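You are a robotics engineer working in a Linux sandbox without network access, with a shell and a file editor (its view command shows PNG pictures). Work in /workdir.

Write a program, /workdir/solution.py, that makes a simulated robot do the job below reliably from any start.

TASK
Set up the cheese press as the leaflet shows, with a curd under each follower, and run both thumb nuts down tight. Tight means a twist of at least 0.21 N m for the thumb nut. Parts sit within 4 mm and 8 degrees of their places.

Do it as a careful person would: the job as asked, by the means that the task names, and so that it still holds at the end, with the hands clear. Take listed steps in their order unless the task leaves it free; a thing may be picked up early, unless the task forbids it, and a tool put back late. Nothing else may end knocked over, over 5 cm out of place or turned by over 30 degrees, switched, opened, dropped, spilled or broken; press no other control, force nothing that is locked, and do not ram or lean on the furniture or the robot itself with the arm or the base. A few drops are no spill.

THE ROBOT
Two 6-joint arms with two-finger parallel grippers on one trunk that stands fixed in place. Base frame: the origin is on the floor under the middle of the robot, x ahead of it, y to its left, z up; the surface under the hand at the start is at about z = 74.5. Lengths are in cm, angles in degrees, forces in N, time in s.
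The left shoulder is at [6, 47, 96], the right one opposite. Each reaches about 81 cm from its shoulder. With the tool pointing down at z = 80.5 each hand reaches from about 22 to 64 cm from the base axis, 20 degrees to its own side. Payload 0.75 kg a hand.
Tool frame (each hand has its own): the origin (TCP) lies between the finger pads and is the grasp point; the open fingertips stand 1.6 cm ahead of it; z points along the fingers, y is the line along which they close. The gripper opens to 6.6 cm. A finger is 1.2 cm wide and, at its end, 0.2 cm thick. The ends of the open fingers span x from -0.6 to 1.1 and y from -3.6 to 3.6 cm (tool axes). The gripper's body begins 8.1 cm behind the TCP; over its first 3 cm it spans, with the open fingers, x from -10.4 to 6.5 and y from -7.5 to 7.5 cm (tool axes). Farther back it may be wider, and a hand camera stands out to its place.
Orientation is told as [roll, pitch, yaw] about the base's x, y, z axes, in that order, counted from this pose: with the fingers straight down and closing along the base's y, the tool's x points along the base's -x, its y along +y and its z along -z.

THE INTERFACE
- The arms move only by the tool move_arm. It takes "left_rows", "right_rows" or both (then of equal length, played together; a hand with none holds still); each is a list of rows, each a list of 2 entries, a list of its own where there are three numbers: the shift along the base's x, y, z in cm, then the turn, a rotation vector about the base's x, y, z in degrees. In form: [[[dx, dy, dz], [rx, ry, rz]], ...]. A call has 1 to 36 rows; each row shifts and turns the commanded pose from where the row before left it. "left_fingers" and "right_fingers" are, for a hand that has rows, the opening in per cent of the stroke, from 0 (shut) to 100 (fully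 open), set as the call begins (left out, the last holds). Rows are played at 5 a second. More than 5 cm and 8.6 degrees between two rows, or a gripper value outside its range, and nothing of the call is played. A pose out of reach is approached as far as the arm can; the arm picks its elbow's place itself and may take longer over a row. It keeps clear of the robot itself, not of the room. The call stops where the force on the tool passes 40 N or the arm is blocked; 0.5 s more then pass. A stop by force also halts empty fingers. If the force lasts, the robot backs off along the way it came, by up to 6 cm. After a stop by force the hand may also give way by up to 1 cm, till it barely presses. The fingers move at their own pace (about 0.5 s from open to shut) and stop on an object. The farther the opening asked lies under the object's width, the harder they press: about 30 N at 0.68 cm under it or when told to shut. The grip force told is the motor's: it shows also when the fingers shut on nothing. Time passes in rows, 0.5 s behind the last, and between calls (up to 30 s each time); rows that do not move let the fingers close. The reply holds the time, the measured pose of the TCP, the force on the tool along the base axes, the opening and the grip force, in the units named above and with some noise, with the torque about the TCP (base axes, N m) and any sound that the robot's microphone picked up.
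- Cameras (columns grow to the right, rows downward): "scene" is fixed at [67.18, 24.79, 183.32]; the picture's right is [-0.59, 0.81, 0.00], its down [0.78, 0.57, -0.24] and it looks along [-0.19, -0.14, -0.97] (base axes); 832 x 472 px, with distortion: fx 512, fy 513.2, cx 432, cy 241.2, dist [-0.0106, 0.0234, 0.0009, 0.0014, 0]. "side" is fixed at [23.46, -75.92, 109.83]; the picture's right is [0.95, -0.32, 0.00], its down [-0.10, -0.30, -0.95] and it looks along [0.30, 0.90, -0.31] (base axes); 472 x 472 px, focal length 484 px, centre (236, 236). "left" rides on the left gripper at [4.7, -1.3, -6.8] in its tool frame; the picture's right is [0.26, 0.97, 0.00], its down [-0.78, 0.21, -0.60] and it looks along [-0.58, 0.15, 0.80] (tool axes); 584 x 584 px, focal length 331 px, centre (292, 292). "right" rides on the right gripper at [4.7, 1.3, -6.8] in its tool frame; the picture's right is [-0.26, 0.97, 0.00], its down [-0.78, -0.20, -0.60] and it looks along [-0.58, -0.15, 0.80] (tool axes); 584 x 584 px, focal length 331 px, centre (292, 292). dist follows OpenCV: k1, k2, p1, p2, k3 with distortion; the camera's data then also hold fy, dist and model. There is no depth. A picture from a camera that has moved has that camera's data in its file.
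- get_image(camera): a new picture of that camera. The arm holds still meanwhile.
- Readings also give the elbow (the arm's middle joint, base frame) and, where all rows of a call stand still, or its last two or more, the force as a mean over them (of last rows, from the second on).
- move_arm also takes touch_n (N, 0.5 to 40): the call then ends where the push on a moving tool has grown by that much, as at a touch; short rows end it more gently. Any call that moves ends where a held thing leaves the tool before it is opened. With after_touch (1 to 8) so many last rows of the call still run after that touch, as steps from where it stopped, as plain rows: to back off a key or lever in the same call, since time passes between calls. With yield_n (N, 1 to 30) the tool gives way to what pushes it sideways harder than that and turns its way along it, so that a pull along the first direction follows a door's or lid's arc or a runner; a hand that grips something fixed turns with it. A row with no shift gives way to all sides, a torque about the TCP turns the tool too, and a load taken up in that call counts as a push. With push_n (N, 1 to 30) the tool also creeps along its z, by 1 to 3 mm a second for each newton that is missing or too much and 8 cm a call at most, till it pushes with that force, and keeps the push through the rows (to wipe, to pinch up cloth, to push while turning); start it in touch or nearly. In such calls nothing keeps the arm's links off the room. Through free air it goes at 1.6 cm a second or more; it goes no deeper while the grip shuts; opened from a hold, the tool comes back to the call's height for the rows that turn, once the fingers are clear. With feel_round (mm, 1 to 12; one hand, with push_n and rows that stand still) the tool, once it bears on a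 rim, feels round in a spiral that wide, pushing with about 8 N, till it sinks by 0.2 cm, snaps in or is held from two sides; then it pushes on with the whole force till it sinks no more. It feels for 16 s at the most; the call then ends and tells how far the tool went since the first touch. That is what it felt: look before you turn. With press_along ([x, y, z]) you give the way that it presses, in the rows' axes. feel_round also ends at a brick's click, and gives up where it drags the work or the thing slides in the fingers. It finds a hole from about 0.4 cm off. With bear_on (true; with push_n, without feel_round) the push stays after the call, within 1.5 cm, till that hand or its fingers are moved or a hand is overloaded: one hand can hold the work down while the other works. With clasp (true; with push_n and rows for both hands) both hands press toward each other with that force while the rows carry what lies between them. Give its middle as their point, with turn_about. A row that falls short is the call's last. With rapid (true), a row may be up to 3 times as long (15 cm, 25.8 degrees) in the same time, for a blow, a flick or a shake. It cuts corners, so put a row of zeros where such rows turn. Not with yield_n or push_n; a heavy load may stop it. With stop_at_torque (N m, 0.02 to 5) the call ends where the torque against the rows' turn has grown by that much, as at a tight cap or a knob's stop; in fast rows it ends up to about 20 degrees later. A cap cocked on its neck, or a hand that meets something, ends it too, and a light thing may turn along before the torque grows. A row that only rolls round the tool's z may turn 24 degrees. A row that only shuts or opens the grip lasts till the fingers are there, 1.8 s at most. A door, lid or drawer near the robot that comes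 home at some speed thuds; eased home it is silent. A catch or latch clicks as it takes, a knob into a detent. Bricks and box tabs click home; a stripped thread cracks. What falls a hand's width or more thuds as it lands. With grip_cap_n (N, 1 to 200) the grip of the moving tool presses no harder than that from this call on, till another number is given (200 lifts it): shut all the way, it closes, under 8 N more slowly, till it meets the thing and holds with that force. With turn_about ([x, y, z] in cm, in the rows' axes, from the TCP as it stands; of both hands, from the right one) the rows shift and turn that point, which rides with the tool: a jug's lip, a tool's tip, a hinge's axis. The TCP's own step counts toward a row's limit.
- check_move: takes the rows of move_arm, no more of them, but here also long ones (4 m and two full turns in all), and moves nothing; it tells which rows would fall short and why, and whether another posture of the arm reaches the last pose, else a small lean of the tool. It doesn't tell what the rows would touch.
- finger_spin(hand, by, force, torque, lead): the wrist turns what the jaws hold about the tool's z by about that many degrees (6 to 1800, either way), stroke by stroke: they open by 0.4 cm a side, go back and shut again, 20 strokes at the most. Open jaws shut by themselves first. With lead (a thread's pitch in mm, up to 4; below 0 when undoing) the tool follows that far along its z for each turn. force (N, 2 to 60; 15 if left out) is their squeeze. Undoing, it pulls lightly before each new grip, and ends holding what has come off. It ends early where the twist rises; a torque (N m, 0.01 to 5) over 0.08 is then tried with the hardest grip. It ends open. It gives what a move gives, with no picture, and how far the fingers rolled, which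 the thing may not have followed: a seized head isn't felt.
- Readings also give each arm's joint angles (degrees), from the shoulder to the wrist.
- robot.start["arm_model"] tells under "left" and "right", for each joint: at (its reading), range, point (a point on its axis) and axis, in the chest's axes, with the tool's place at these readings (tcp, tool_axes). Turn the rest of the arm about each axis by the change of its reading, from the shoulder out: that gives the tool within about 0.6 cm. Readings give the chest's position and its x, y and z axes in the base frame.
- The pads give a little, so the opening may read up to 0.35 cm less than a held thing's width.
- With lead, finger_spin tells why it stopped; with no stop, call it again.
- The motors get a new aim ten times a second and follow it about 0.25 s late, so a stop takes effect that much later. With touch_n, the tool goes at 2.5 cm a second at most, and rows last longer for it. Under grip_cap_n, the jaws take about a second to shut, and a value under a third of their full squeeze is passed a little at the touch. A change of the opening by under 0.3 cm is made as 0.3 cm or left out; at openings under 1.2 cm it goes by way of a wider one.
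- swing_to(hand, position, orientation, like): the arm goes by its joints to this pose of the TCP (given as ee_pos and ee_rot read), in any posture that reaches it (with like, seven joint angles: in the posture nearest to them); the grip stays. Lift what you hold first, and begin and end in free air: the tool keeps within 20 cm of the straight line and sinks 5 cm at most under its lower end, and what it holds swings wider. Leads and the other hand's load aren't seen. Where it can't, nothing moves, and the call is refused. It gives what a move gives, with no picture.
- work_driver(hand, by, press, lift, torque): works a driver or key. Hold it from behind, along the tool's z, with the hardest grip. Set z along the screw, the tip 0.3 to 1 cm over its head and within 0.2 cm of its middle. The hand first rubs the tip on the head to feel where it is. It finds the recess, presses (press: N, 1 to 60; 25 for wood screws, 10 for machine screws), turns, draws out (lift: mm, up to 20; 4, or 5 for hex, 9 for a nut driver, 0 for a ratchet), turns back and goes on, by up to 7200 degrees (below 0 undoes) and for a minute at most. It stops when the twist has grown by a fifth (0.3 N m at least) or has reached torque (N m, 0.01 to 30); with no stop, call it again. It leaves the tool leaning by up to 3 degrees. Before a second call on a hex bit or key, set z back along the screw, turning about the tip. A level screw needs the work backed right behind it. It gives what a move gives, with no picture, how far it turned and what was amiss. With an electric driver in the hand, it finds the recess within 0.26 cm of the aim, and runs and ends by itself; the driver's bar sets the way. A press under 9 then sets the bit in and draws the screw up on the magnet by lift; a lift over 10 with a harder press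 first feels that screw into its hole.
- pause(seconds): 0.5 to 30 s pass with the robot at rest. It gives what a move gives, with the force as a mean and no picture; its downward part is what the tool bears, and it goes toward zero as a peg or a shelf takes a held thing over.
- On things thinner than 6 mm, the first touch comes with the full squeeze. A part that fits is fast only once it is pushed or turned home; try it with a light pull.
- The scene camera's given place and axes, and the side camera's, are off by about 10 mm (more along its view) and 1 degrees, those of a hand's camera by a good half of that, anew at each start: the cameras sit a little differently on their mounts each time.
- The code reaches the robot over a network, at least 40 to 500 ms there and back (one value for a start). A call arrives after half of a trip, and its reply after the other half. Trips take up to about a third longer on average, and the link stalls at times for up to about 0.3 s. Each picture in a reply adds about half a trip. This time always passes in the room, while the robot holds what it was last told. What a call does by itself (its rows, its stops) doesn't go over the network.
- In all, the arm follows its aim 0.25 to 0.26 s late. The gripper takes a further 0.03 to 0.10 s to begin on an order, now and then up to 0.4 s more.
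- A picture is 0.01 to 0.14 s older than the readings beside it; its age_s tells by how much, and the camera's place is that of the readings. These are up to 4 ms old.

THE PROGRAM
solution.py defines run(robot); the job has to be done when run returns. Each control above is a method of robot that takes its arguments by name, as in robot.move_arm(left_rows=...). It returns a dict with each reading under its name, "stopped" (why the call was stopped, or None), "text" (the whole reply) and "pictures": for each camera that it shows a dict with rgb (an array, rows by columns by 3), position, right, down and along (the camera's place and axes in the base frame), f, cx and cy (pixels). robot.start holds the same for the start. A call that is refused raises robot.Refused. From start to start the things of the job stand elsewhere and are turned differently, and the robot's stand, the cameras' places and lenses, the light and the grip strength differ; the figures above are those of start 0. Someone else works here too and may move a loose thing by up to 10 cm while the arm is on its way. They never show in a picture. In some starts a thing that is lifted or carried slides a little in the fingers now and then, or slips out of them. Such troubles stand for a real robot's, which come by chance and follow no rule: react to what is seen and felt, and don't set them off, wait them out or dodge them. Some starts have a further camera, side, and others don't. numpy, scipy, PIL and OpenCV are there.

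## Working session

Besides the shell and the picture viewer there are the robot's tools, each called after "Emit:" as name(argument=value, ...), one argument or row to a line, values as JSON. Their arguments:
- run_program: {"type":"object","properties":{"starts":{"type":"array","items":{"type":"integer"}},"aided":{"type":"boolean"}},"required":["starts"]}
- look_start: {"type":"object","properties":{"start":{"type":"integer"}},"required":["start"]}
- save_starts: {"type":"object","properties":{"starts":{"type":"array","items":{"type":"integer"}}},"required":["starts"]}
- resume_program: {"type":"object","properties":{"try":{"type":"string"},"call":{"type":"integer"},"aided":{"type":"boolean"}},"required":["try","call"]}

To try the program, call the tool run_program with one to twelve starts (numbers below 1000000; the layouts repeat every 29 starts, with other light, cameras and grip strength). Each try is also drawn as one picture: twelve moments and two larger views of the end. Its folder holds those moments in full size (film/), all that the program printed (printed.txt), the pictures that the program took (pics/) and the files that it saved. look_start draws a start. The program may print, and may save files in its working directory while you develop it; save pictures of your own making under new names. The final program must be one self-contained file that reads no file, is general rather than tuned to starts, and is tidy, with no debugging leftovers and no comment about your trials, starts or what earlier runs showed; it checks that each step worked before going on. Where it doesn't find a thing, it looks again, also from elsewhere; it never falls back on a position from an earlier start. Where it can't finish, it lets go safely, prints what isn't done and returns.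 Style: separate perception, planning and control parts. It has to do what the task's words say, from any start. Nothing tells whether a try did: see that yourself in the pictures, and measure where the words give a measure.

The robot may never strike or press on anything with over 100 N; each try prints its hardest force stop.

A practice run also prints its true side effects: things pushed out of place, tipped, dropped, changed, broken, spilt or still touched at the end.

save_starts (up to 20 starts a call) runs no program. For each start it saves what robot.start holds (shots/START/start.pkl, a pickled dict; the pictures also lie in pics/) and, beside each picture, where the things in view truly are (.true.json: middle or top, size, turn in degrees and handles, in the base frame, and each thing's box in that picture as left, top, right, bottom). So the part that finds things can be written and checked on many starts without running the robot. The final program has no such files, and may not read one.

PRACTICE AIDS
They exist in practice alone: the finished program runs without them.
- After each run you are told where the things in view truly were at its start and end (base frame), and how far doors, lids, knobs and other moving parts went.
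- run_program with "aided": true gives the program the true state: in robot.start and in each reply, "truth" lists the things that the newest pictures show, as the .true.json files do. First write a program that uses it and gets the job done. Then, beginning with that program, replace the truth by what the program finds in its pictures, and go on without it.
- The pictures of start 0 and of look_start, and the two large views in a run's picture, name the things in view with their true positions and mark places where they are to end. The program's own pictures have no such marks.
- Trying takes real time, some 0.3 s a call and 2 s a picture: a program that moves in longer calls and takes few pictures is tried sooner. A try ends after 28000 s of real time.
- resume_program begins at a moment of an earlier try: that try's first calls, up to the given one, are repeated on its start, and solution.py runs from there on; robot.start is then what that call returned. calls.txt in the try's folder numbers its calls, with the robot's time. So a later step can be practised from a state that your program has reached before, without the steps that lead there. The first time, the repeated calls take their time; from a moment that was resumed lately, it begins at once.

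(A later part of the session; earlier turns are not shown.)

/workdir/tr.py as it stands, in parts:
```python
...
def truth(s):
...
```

```bash
cd /workdir; ls; ls src exp runs; wc -l src/*; cat src/00_geometry.py
```

```text
exp
mont.py
pics
plot.py
runs
shots
solution.py
src
start0
tr.py
v
exp:
a1.py
a2.py
a3.py
a4.py
a5.py
e1.py
e2.py
e3.py
e4.py
kin.py
lib.py
sfm.py

runs:
003_start5
004_start0
005_start0
006_start0
006_start1
006_start19
007_start1
008_start1
009_start1

src:
00_geometry.py
20_calibration.py
90_dev.py
  156 src/00_geometry.py
  157 src/20_calibration.py
   33 src/90_dev.py
  346 total
"""Sets up the cheese press: pan, molds, curds, followers, bar, springs, thumb nuts.

The file has five parts: geometry, perception, planning, control and the job itself.
Lengths are in cm, angles in degrees, places in the robot's base frame.
"""
import itertools

import cv2
import numpy as np
from scipy.optimize import least_squares
from scipy.spatial.transform import Rotation

# ======================================================================================
# GEOMETRY: poses, the arms' kinematics and the shapes of the parts
# ======================================================================================

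X, Y, Z = np.eye(3)
HANDS = ("left", "right")


def vec(*values):
    return np.array(values, float)


def norm(v):
    return np.linalg.norm(v, axis=-1)


def unit(v):
    return v / np.maximum(norm(v), 1e-9)[..., None]


def rotation(vector):
    """The matrix of a rotation vector."""
    return cv2.Rodrigues(np.radians(np.asarray(vector, float)))[0]


def rotation_vector(matrix):
    return Rotation.from_matrix(matrix).as_rotvec(degrees=True)


def angle_between(a, b):
    return np.degrees(np.arccos(np.clip(unit(a) @ unit(b), -1, 1)))


def azimuth(v):
    return np.degrees(np.arctan2(v[1], v[0]))


def wrap(angle, period=360.0):
    return (angle + period / 2) % period - period / 2


def swing(a, b):
    """The shortest rotation that takes direction a to direction b."""
    axis = np.cross(a, b)
    if norm(axis) < 1e-6:
        axis = np.cross(a, X if abs(a[0]) < 0.8 else Y)
    return rotation(unit(axis) * angle_between(a, b))


class Pose:
    """A place p and a matrix R whose columns are the axes."""

    def __init__(self, p=(0, 0, 0), R=None):
        self.p = np.array(p, float)
        self.R = np.eye(3) if R is None else R

    def __matmul__(self, other):
        return Pose(self.p + self.R @ other.p, self.R @ other.R)

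    def __call__(self, points):
        return np.asarray(points) @ self.R.T + self.p

    def inverse(self):
        return Pose(-self.p @ self.R, self.R.T)

    def local(self, points):
        return (np.asarray(points) - self.p) @ self.R

    def shifted(self, step):
        return Pose(self.p + step, self.R)

    def turned(self, vector, about=None):
        turn = rotation(vector)
        about = self.p if about is None else about
        return Pose(about + turn @ (self.p - about), turn @ self.R)

    def toward(self, other, share):
        turn = rotation(share * rotation_vector(other.R @ self.R.T))
        return Pose(self.p + share * (other.p - self.p), turn @ self.R)

    @property
    def axis(self):
        return self.R[:, 2]

    @property
    def yaw(self):
        return azimuth(self.R[:, 0])

    @property
    def tilt(self):
        return angle_between(self.axis, Z)


def level_pose(p, yaw=0.0):
    return Pose(p, rotation(Z * yaw))


class Kinematics:
    """One arm. Joints: waist, shoulder, elbow, forearm roll, wrist pitch, wrist roll."""

    UPPER_ARM, UPPER_BEND, FOREARM, HAND = 30.585, 11.227, 30.0, 20.0
    LOW = vec(-170, -60, 2, -165, 10, -170)
    HIGH = vec(170, 68, 150, 165, 122, 170)
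    REACH = 59.3

    def __init__(self, shoulder):
        self.shoulder = np.array(shoulder, float)

    def links(self, q):
        """The elbow, the wrist's centre and the tool's pose."""
        waist = rotation(Z * q[0])
        elbow = self.shoulder + self.UPPER_ARM * (waist @ rotation(Y * (q[1] + self.UPPER_BEND)))[:, 2]
        forearm = waist @ rotation(Y * (q[1] + q[2]))
        wrist = elbow + self.FOREARM * forearm[:, 2]
        R = forearm @ rotation(Z * q[3]) @ rotation(Y * q[4]) @ rotation(Z * q[5])
        return elbow, wrist, Pose(wrist + self.HAND * R[:, 2], R)

    def pose(self, q):
        return self.links(q)[2]

    def stretch(self, pose):
        return norm(pose.p - self.HAND * pose.axis - self.shoulder)

    def joints(self, pose):
        v = pose.p - self.HAND * pose.axis - self.shoulder
        a, b, d = self.UPPER_ARM, self.FOREARM, norm(v)
        to_wrist = np.degrees(np.arctan2(np.hypot(v[0], v[1]), v[2]))
        at_shoulder = np.degrees(np.arccos(np.clip((a * a + d * d - b * b) / (2 * a * d), -1, 1)))
        at_elbow = np.degrees(np.arccos(np.clip((d * d - a * a - b * b) / (2 * a * b), -1, 1)))
        q = [azimuth(v), to_wrist - at_shoulder - self.UPPER_BEND, at_elbow + self.UPPER_BEND]
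        W = (rotation(Z * q[0]) @ rotation(Y * (q[1] + q[2]))).T @ pose.R
        wrist = np.arctan2(W[1, 2], W[0, 2]), np.arccos(np.clip(W[2, 2], -1, 1)), np.arctan2(W[2, 1], -W[2, 0])
        return np.r_[q, np.degrees(wrist)]

    def allows(self, q):
        return bool(np.all(q >= self.LOW) and np.all(q <= self.HIGH))

    def facing(self, p, tilt=0.0, roll=0.0, lean=0.0):
        """A tool pose at p: down, tilted away from the shoulder, leaned sideways, rolled."""
        R = rotation(Z * azimuth(p - self.shoulder)) @ rotation(Y * (180 - tilt))
        return Pose(p, R @ rotation(X * lean) @ rotation(Z * roll))


TABLE_Z = 74.5
```

```bash
cd /workdir; cat src/20_calibration.py; cat src/90_dev.py; cat exp/e3.py; cat exp/lib.py; cat tr.py mont.py
```

```text
# ======================================================================================
# PERCEPTION
# ======================================================================================

class View:
    """A picture together with the true pose of its camera (x right, y down, z along)."""

    def __init__(self, picture, camera, tool=None, opening=None):
        self.rgb = np.asarray(picture["rgb"])
        self.f = vec(picture["f"], picture.get("fy", picture["f"]))
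        self.centre = vec(picture["cx"], picture["cy"]) - 0.5
        self.dist = np.asarray(picture.get("dist", np.zeros(5)), float)
        self.camera, self.tool, self.opening = camera, tool, opening
        self.size = vec(self.rgb.shape[1], self.rgb.shape[0])

    def project(self, points):
        """Pixels of points; those behind the camera land far outside the picture."""
        local = self.camera.local(points)
        xy = local[..., :2] / np.maximum(local[..., 2:], 1e-3)
        if self.dist.any():
            k1, k2, p1, p2, k3 = self.dist
            x, y = np.moveaxis(np.clip(xy, -2, 2), -1, 0)
            r2 = x * x + y * y
            gain = 1 + r2 * (k1 + r2 * (k2 + r2 * k3))
            xy = np.stack([x * gain + 2 * p1 * x * y + p2 * (r2 + 2 * x * x),
                           y * gain + p1 * (r2 + 2 * y * y) + 2 * p2 * x * y], -1)
        return xy * self.f + self.centre

    def inside(self, pixels, margin=0.0):
        return np.all((pixels >= margin) & (pixels <= self.size - 1 - margin), axis=-1)


def told_camera(picture):
    axes = np.array([picture["right"], picture["down"], picture["along"]], float).T
    return Pose(picture["position"], Rotation.from_matrix(axes).as_matrix())


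class HandEye:
    """How one arm's true joints and camera mount differ from what its motors tell."""

    SPREAD = vec(2, 2, 2, 3, 3, 3, 0.6, 0.6, 0.6, 0.6, 0.6, 0.6, 0.4, 0.4, 0.4)

    def __init__(self, kinematics):
        self.kinematics = kinematics
        self.errors = np.zeros(len(self.SPREAD))

    def joint_error(self, q):
        """Offsets of the joints, and the sag of three of them under the arm's weight."""
        upper = np.sin(np.radians(q[1] + Kinematics.UPPER_BEND))
        fore, hand = np.sin(np.radians(q[1] + q[2])), np.sin(np.radians(q[1] + q[2] + q[4]))
        sag = self.errors[12:] * vec(upper + 0.5 * fore, fore + 0.3 * hand, hand)
        return self.errors[:6] + vec(0, sag[0], sag[1], 0, sag[2], 0)

    def tool(self, told_joints):
        return self.kinematics.pose(told_joints + self.joint_error(told_joints))

    def camera(self, told_joints, told):
        mount = self.kinematics.pose(told_joints).inverse() @ told
        mount = Pose(mount.p + self.errors[6:9], rotation(self.errors[9:12]) @ mount.R)
        return self.tool(told_joints) @ mount


def match_features(views):
    """Tracks of texture points over the views: rows of (view, track), and their rays."""
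    sift = cv2.SIFT_create(1600, contrastThreshold=0.012)
    rays, descriptors = [], []
    for view in views:
        lit = cv2.erode((cv2.blur(view.rgb.max(2), (9, 9)) > 45).astype(np.uint8), np.ones((15, 15)))
        keys, found = sift.detectAndCompute(cv2.cvtColor(view.rgb, cv2.COLOR_RGB2GRAY), lit)
        pixels = np.array([k.pt for k in keys]).reshape(-1, 2) - 0.25
        ray = np.c_[(pixels - view.centre) / view.f, np.ones(len(pixels))]
        downward = unit(ray) @ view.camera.R[2] < -0.35
        rays.append(ray[downward])
        descriptors.append(unit(np.sqrt(found[downward])) if len(keys) else np.zeros((0, 128)))
    first = np.cumsum([0] + [len(r) for r in rays])
    group = np.arange(first[-1])

    def root(i):
        while group[i] != i:
            i = group[i]
        return i

    for a, b in itertools.combinations(range(len(views)), 2):
        if min(len(rays[a]), len(rays[b])) < 20:
            continue
        likeness = descriptors[a] @ descriptors[b].T
        best = likeness.argmax(1)
        second, top = np.partition(likeness, -2, axis=1)[:, -2:].T
        i = np.flatnonzero(1 - top < 0.62 * (1 - second))
        ray_a, ray_b = unit(rays[a][i]) @ views[a].camera.R.T, unit(rays[b][best[i]]) @ views[b].camera.R.T
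        baseline = unit(views[b].camera.p - views[a].camera.p)
        i = i[np.abs(np.cross(ray_a, ray_b) @ baseline) < 0.22]
        if len(i) < 14:
            continue
        agree = cv2.findEssentialMat(rays[a][i, :2], rays[b][best[i], :2], np.eye(3), cv2.RANSAC, 0.999, 0.003)[1]
        if agree is not None and agree.sum() >= 14:
            for k in i[agree[:, 0] > 0]:
                group[root(first[a] + k)] = root(first[b] + best[k])
    view_of = np.repeat(np.arange(len(views)), np.diff(first))
    track_of = np.array([root(i) for i in range(first[-1])])
    seen = np.bincount(track_of)
    seen_apart = np.bincount(np.unique(np.c_[track_of, view_of], axis=0)[:, 0])
    keep = (seen[track_of] >= 2) & (seen == seen_apart)[track_of]
    return view_of[keep], np.unique(track_of[keep], return_inverse=True)[1], unit(np.vstack(rays))[keep]


def triangulate(origins, rays, track_of):
    """The point nearest to each track's rays, and how well the rays' spread fixes it."""
    across = np.eye(3) - rays[:, :, None] * rays[:, None, :]
    A, b = np.zeros((track_of.max() + 1, 3, 3)), np.zeros((track_of.max() + 1, 3))
    np.add.at(A, track_of, across)
    np.add.at(b, track_of, np.einsum("nij,nj->ni", across, origins))
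    return np.linalg.solve(A + 1e-9 * np.eye(3), b[..., None])[..., 0], A


def calibrate(shots):
    """Sets the errors of the HandEyes from shots (hand_eye, told joints, picture).

    They are those with which the rays to each texture point meet. Returns the median
    miss in pixels and the least number of rays that either camera has within a pixel.
    """
    eyes = list(dict.fromkeys(eye for eye, _, _ in shots))
    told = [told_camera(picture) for _, _, picture in shots]
    views = [View(picture, eye.camera(q, t)) for (eye, q, picture), t in zip(shots, told)]
    view_of, track_of, rays = match_features(views)
    spread = np.tile(HandEye.SPREAD, len(eyes))

    def misses(errors):
        for eye, own in zip(eyes, errors.reshape(len(eyes), -1)):
            eye.errors = own.copy()
        cameras = [eye.camera(q, t) for (eye, q, _), t in zip(shots, told)]
        origins = np.array([c.p for c in cameras])[view_of]
        world = np.einsum("nij,nj->ni", np.array([c.R for c in cameras])[view_of], rays)
        points, firmness = triangulate(origins, world, track_of)
        return (unit(points[track_of] - origins) - world) * views[0].f[0], points[:, 2] - TABLE_Z, firmness

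    errors = np.concatenate([eye.errors for eye in eyes])
    for scale in np.r_[np.geomspace(15, 0.6, 12), 0.6, 0.6, 0.6]:
        miss, height, firmness = misses(errors)
        firm = np.linalg.eigvalsh(firmness)[:, 0] > 0.02
        worst = np.zeros(len(firm))
        np.maximum.at(worst, track_of, norm(miss))
        trust = firm / (1 + (worst / scale) ** 2)
        on_table = trust * (np.abs(height) < 0.3) * (scale < 1) / (1 + (height / 0.1) ** 2)

        def residuals(e):
            miss, height, _ = misses(e)
            return np.r_[(miss * trust[track_of, None]).ravel(), 2 * height * on_table, 2 * e / spread]

        now = residuals(errors)
        slopes = np.array([(residuals(errors + 0.01 * e) - now) / 0.01 for e in np.eye(len(errors))])
        errors = errors - np.linalg.solve(slopes @ slopes.T, slopes @ now)
    miss = norm(misses(errors)[0])
    good = np.bincount(view_of[miss < 1], minlength=len(shots))
    return np.median(miss), min(sum(n for n, shot in zip(good, shots) if shot[0] is eye) for eye in eyes)


# ---------------- practice harness (not part of the final program) ----------------
import pickle as _pickle, time as _time, traceback as _tb
np.set_printoptions(precision=2, suppress=True, linewidth=200)
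_LOGF = open("dev.txt", "w")
def dbg(*a): print(*a, file=_LOGF, flush=True)
class _Spy:
    def __init__(s, robot): s._r = robot; s.start = robot.start; s.Refused = robot.Refused; s.log = []; s.truth = robot.start.get("truth"); s.time = 0
    def _strip(s, o):
        d = dict(o); d["pictures"] = {c: {k: v for k, v in p.items() if k != "rgb"} for c, p in o.get("pictures", {}).items()}
        return d
    def __getattr__(s, name):
        f = getattr(s._r, name)
        def call(**k):
            try: o = f(**k)
            except s.Refused as e: dbg("REFUSED", name, e); raise
            s.log.append((name, k, s._strip(o)))
            if o.get("truth"): s.truth = o["truth"]
            s.time = o.get("time", s.time)
            extra = {a: b for a, b in o.items() if not a.startswith(("left_", "right_", "chest", "left joints", "right joints")) and a not in ("text", "time", "pictures", "truth", "stopped", "taken")}
            if o.get("stopped") or extra: dbg("  call", len(s.log), name, "t", s.time, "stopped:", o.get("stopped"), extra or "")
            return o
        return call
_main = run
def run(robot):
    global SPY
    SPY = _Spy(robot); t0 = _time.time()
    try: _main(SPY)
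    except Exception: dbg(_tb.format_exc()); raise
    finally:
        dbg("real s", round(_time.time() - t0), "cpu", round(_time.process_time()))
        _pickle.dump((SPY._strip(robot.start), SPY.log), open("log.pkl", "wb"))
class A:
    def __init__(s,robot,h):
        s.r=robot;s.h=h;s.k=Kinematics([6,47 if h=='left' else -47,96]); s.read(robot.start); s.c=s.q.copy()
        s.up=vec(.2,.9,.5,.6,.35,.25); s.dn=-s.up
    def read(s,o):
        s.T=Pose(o[s.h+'_ee_pos'],Rotation.from_euler('xyz',o[s.h+'_ee_rot'],degrees=True).as_matrix()@np.diag([-1.,1,-1])); s.q=s.k.joints(s.T)
    def play(s,cs):
        P=[s.k.pose(c) for c in [s.c]+list(cs)]
        rows=[[(b.p-a.p).tolist(),rotation_vector(b.R@a.R.T).tolist()] for a,b in zip(P,P[1:])]
        rows=[[(np.array(a)/n).tolist(),(np.array(b)/n).tolist()] for a,b in rows for n in [int(max(norm(np.array(a))/4.9,norm(np.array(b))/8.4))+1] for i in range(n)]
        s.read(s.r.move_arm(**{s.h+'_rows':rows})); s.c=np.array(cs[-1])
    def move(s,g):
        d=g-s.q; q0=s.q; n=int(max(3,norm(s.k.pose(g).p-s.T.p)/1.5+2,np.abs(d).max()/3))
        lag=np.where(d>0,s.up,s.dn); u=np.arange(1,n+1)/n; u=u*u*(3-2*u)
        s.play([q0+d*x+lag for x in u]+[g+lag])
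        s.learn(q0,d)
    def learn(s,q0,d):
        lag=s.c-s.q
        for j in range(6):
            if (s.q[j]-q0[j])*np.sign(d[j])>0.12:
                if d[j]>0: e=lag[j]-s.up[j]; s.up[j]+=.7*e; s.dn[j]+=.3*e
                else: e=lag[j]-s.dn[j]; s.dn[j]+=.7*e; s.up[j]+=.3*e
            elif d[j]>0: s.up[j]=max(s.up[j],lag[j]+.05)
            elif d[j]<0: s.dn[j]=min(s.dn[j],lag[j]-.05)
    def fix(s,g):
        d=g-s.q; q0=s.q; d=np.where(np.abs(d)>vec(.03,.04,.05,.1,.08,.15),d,0)
        mid=(s.up+s.dn)/2; lag=np.where(d>0,s.up,np.where(d<0,s.dn,mid))
        s.play([q0+d+lag]*2); s.learn(q0,d)
    def dither(s,g,n,hold,top):
        mid=(s.up+s.dn)/2; b=(s.up-s.dn)/2
        s.play([g+mid+b*a*(-1)**i for i,a in enumerate(np.linspace(top,0.5,n)) for k in range(hold)]+[g+mid])
    def e(s,g): return np.r_[s.T.p-s.k.pose(g).p,angle_between(s.T.axis,s.k.pose(g).axis)]
def run(robot):
    a=A(robot,'right'); rng=np.random.default_rng(0)
    for t in range(24):
        p=vec(36,-12,98)+rng.uniform(-1,1,3)*[4,6,1.5]; g=a.k.joints(a.k.facing(p,rng.uniform(0,20),rng.uniform(-40,40)))
        a.move(g); dbg(t,'move',a.e(g),'dq',a.q-g,'up',a.up,'dn',a.dn)
        if t%3==0:
            for i in range(5): a.fix(g); dbg('    fix',a.e(g),'dq',a.q-g)
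        else:
            for i in range(3):
                a.dither(g,*((16,1,1.7) if t%3==1 else (12,2,1.4))); dbg('    dither',t%3,a.e(g),'dq',a.q-g); e=g-a.q; a.up+=e;a.dn+=e
import numpy as np, pickle, time, os
from scipy.spatial.transform import Rotation as Rot
np.set_printoptions(precision=2,suppress=True,linewidth=200)
R0=np.diag([-1.,1,-1])
SH={'left':np.array([6,47,96.]),'right':np.array([6,-47,96.])}
def rpy(r): return Rot.from_euler('xyz',r,degrees=True).as_matrix()@R0
def rv(v): return Rot.from_rotvec(v,degrees=True).as_matrix()
def torv(R): return Rot.from_matrix(R).as_rotvec(degrees=True)
LOG=[]
def log(tag,o,**k):
    d={a:b for a,b in o.items() if a not in('pictures','text')}; d['tag']=tag; d.update(k)
    d['pictures']={c:{a:b for a,b in p.items()} for c,p in o.get('pictures',{}).items()}
    LOG.append(d)
def dump(): pickle.dump(LOG,open('log.pkl','wb'))
def nat(h,p,tilt=0,roll=0):
    az=np.degrees(np.arctan2(p[1]-SH[h][1],p[0]-SH[h][0]))
    return rv([0,0,az])@rpy([0,-tilt,0])@rv([0,0,roll])
def wrist(h,p,R): return np.linalg.norm(np.array(p)-20*R[:,2]-SH[h])
class Arm:
    def __init__(s,robot,h):
        s.r=robot; s.h=h; s.sync(robot.start); s.o=robot.start
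    def sync(s,o): s.p=np.array(o[s.h+'_ee_pos']); s.R=rpy(o[s.h+'_ee_rot'])
    def rows(s,rows,tag='',say=True,fingers=None,**k):
        if fingers is not None: k[s.h+'_fingers']=fingers
        rows=[[[float(x) for x in a],[float(x) for x in b]] for a,b in rows]
        o=s.r.move_arm(**{s.h+'_rows':rows},**k); s.o=o
        for a,b in rows: s.p=s.p+a; s.R=rv(b)@s.R
        log(tag,o,hand=s.h,cp=s.p,cR=s.R)
        if say: s.say(o,tag)
        if o['stopped']: s.sync(o)
        return o
    def err(s): return np.array(s.o[s.h+'_ee_pos'])-s.p, torv(rpy(s.o[s.h+'_ee_rot'])@s.R.T)
    def say(s,o,tag=''):
        s.o=o; e,r=s.err()
        print(tag,s.h[0],'t',o['time'],'cmd',s.p,'err',e,r,'F',o[s.h+'_contact_force'],'w',o[s.h+'_width'],o[s.h+'_finger_force'],o['stopped'] or '',{k:v for k,v in o.items() if not k.startswith(('left_','right_','chest','left j','right j')) and k not in('text','time','pictures','truth','stopped')} or '')
    def go(s,p,R=None,step=4,rstep=8,**k):
        R=s.R if R is None else R
        p=np.array(p,float); d=p-s.p; v=torv(R@s.R.T)
        if wrist(s.h,p,R)>60: print('UNREACHABLE',p,wrist(s.h,p,R)); return
        n=int(max(1,np.ceil(np.linalg.norm(d)/step),np.ceil(np.linalg.norm(v)/rstep)))
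        return s.rows([[d/n,v/n]]*n,**k)
    def pic(s,cam=None,tag='pic'):
        o=s.r.get_image(camera=cam or s.h); d=dict(s.o); d['pictures']=o['pictures']; d['truth']=o.get('truth'); log(tag,d,hand=s.h); return o
import json,glob
def truth(s):
    out=[];
    for c in ('scene','side','left','right'):
        try: d=json.load(open(f'/workdir/shots/{s}/pics/000_{c}.true.json'))
        except FileNotFoundError: continue
        for t in d['things']:
            if not any(o['name']==t['name'] and o['centre']==t['centre'] for o in out): out.append(t)
    return out
import sys,cv2,numpy as np,os
def mont(files,out,cols=3,scale=1.0,rot=False):
    ims=[]
    for f in files:
        im=cv2.imread(f)
        if rot: im=im[::-1,::-1].copy()
        im=cv2.resize(im,None,fx=scale,fy=scale,interpolation=cv2.INTER_CUBIC if scale>1 else cv2.INTER_AREA)
        cv2.putText(im,os.path.basename(f)[:-4],(5,18),0,0.6,(0,0,255),2); ims.append(im)
    h=max(i.shape[0] for i in ims); w=max(i.shape[1] for i in ims)
    cols=min(cols,len(ims)); rows=(len(ims)+cols-1)//cols
    m=np.zeros((rows*h,cols*w,3),np.uint8)
    for k,i in enumerate(ims): m[k//cols*h:k//cols*h+i.shape[0],k%cols*w:k%cols*w+i.shape[1]]=i
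    cv2.imwrite(out,m)
if __name__=='__main__':
    a=sys.argv[1:]
    mont(a[4:],a[0],int(a[1]),float(a[2]),a[3]=='r')
```

View /workdir/start0/pics/000_scene.png

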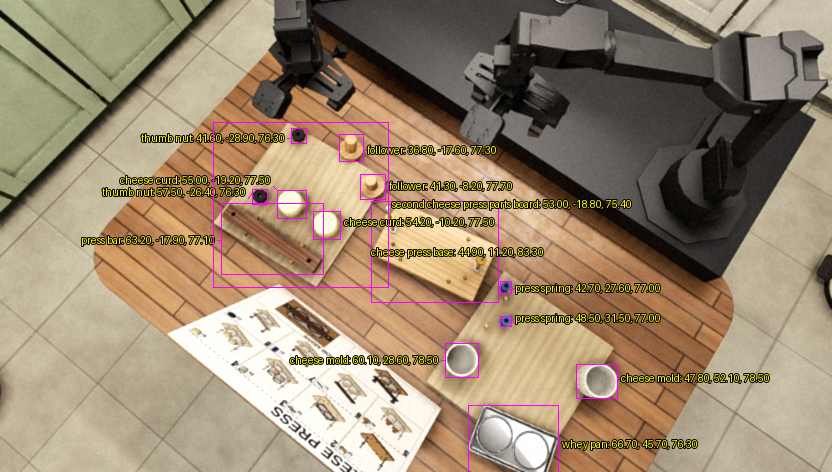

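```bash
cd /workdir; ls runs/004_start0 runs/004_start0/pics | head -60; ls runs/006_start0/pics | head; ls start0/pics; python -c "
from tr import truth
for t in truth(0): print(t)
"
```

```text
runs/004_start0:
calls.txt
film
film.png
pics
printed.txt
solution.py

runs/004_start0/pics:
000_left.json
000_left.png
000_right.json
000_right.png
000_scene.json
000_scene.png
000_side.json
000_side.png
002_left.json
002_left.png
004_left.json
004_left.png
006_left.json
006_left.png
009_left.json
009_left.png
011_left.json
011_left.png
013_left.json
013_left.png
015_left.json
015_left.png
018_left.json
018_left.png
020_left.json
020_left.png
022_left.json
022_left.png
025_left.json
025_left.png
027_left.json
027_left.png
029_left.json
029_left.png
032_right.json
032_right.png
034_right.json
034_right.png
036_right.json
036_right.png
000_left.json
000_left.png
000_right.json
000_right.png
000_scene.json
000_scene.png
000_side.json
000_side.png
003_scene.json
003_scene.png
000_left.json
000_left.png
000_right.json
000_right.png
000_scene.json
000_scene.png
000_side.json
000_side.png
{'name': 'cheese press base', 'centre': [44.9, 11.2, 83.3], 'size': [23.5, 13.0, 17.6], 'yaw': 101.0, 'tilt': 0, 'foot_top_z': [74.5, 92.1], 'box': [371, 201, 498, 302]}
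{'name': 'whey pan', 'centre': [66.7, 45.7, 76.3], 'size': [15.6, 9.0, 1.6], 'yaw': 103.0, 'tilt': 0, 'foot_top_z': [75.5, 77.1], 'box': [468, 405, 558, 482]}
{'name': 'cheese mold', 'centre': [47.8, 52.1, 78.5], 'size': [6.2, 6.2, 6.0], 'yaw': -107.0, 'tilt': 0, 'foot_top_z': [75.5, 81.5], 'box': [576, 364, 617, 398]}
{'name': 'cheese curd', 'centre': [54.2, -10.2, 77.5], 'size': [5.3, 5.3, 4.0], 'yaw': -85.0, 'tilt': 0, 'foot_top_z': [75.5, 79.5], 'box': [313, 211, 340, 239]}
{'name': 'follower', 'centre': [36.8, -17.6, 77.3], 'size': [5.5, 5.5, 4.5], 'yaw': 173.0, 'tilt': 15, 'foot_top_z': [74.3, 80.3], 'box': [339, 134, 363, 161]}
{'name': 'cheese mold', 'centre': [60.1, 28.6, 78.5], 'size': [6.2, 6.2, 6.0], 'yaw': -52.0, 'tilt': 0, 'foot_top_z': [75.5, 81.5], 'box': [445, 343, 478, 377]}
{'name': 'cheese curd', 'centre': [55.0, -19.2, 77.5], 'size': [5.3, 5.3, 4.0], 'yaw': -85.0, 'tilt': 0, 'foot_top_z': [75.5, 79.5], 'box': [277, 190, 306, 218]}
{'name': 'follower', 'centre': [41.3, -8.2, 77.7], 'size': [5.5, 5.5, 4.5], 'yaw': -61.0, 'tilt': 0, 'foot_top_z': [75.5, 80.0], 'box': [360, 174, 385, 199]}
{'name': 'press bar', 'centre': [63.2, -17.9, 77.1], 'size': [23.5, 3.4, 1.6], 'yaw': -85.0, 'tilt': 0, 'foot_top_z': [76.3, 77.9], 'box': [221, 203, 323, 274]}
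{'name': 'press spring', 'centre': [48.5, 31.5, 77.0], 'size': [2.0, 2.0, 3.0], 'yaw': 86.0, 'tilt': 0, 'foot_top_z': [75.5, 78.5], 'box': [500, 316, 511, 326]}
{'name': 'press spring', 'centre': [42.7, 27.6, 77.0], 'size': [2.0, 2.0, 3.0], 'yaw': -178.0, 'tilt': 0, 'foot_top_z': [75.5, 78.5], 'box': [500, 281, 511, 293]}
{'name': 'thumb nut', 'centre': [57.5, -26.4, 76.3], 'size': [3.2, 3.2, 1.6], 'yaw': 131.0, 'tilt': 0, 'foot_top_z': [75.5, 77.1], 'box': [252, 189, 267, 204]}
{'name': 'thumb nut', 'centre': [41.6, -28.9, 76.3], 'size': [3.2, 3.2, 1.6], 'yaw': 155.0, 'tilt': 0, 'foot_top_z': [75.5, 77.1], 'box': [291, 128, 306, 143]}
{'name': 'second cheese press parts board', 'centre': [53.0, -18.8, 75.4], 'size': [27.0, 28.0, 1.8], 'yaw': -85.0, 'tilt': 0, 'foot_top_z': [74.5, 76.3], 'box': [213, 122, 388, 287]}
```

```bash
cd /workdir; python mont.py v/a.png 3 1 r runs/004_start0/pics/0{11,13,15,18,20,22}_left.png; python mont.py v/b.png 3 1 r runs/004_start0/pics/0{25,27,29}_left.png runs/004_start0/pics/0{32,34,36}_right.png
```

```text
(no output)
```

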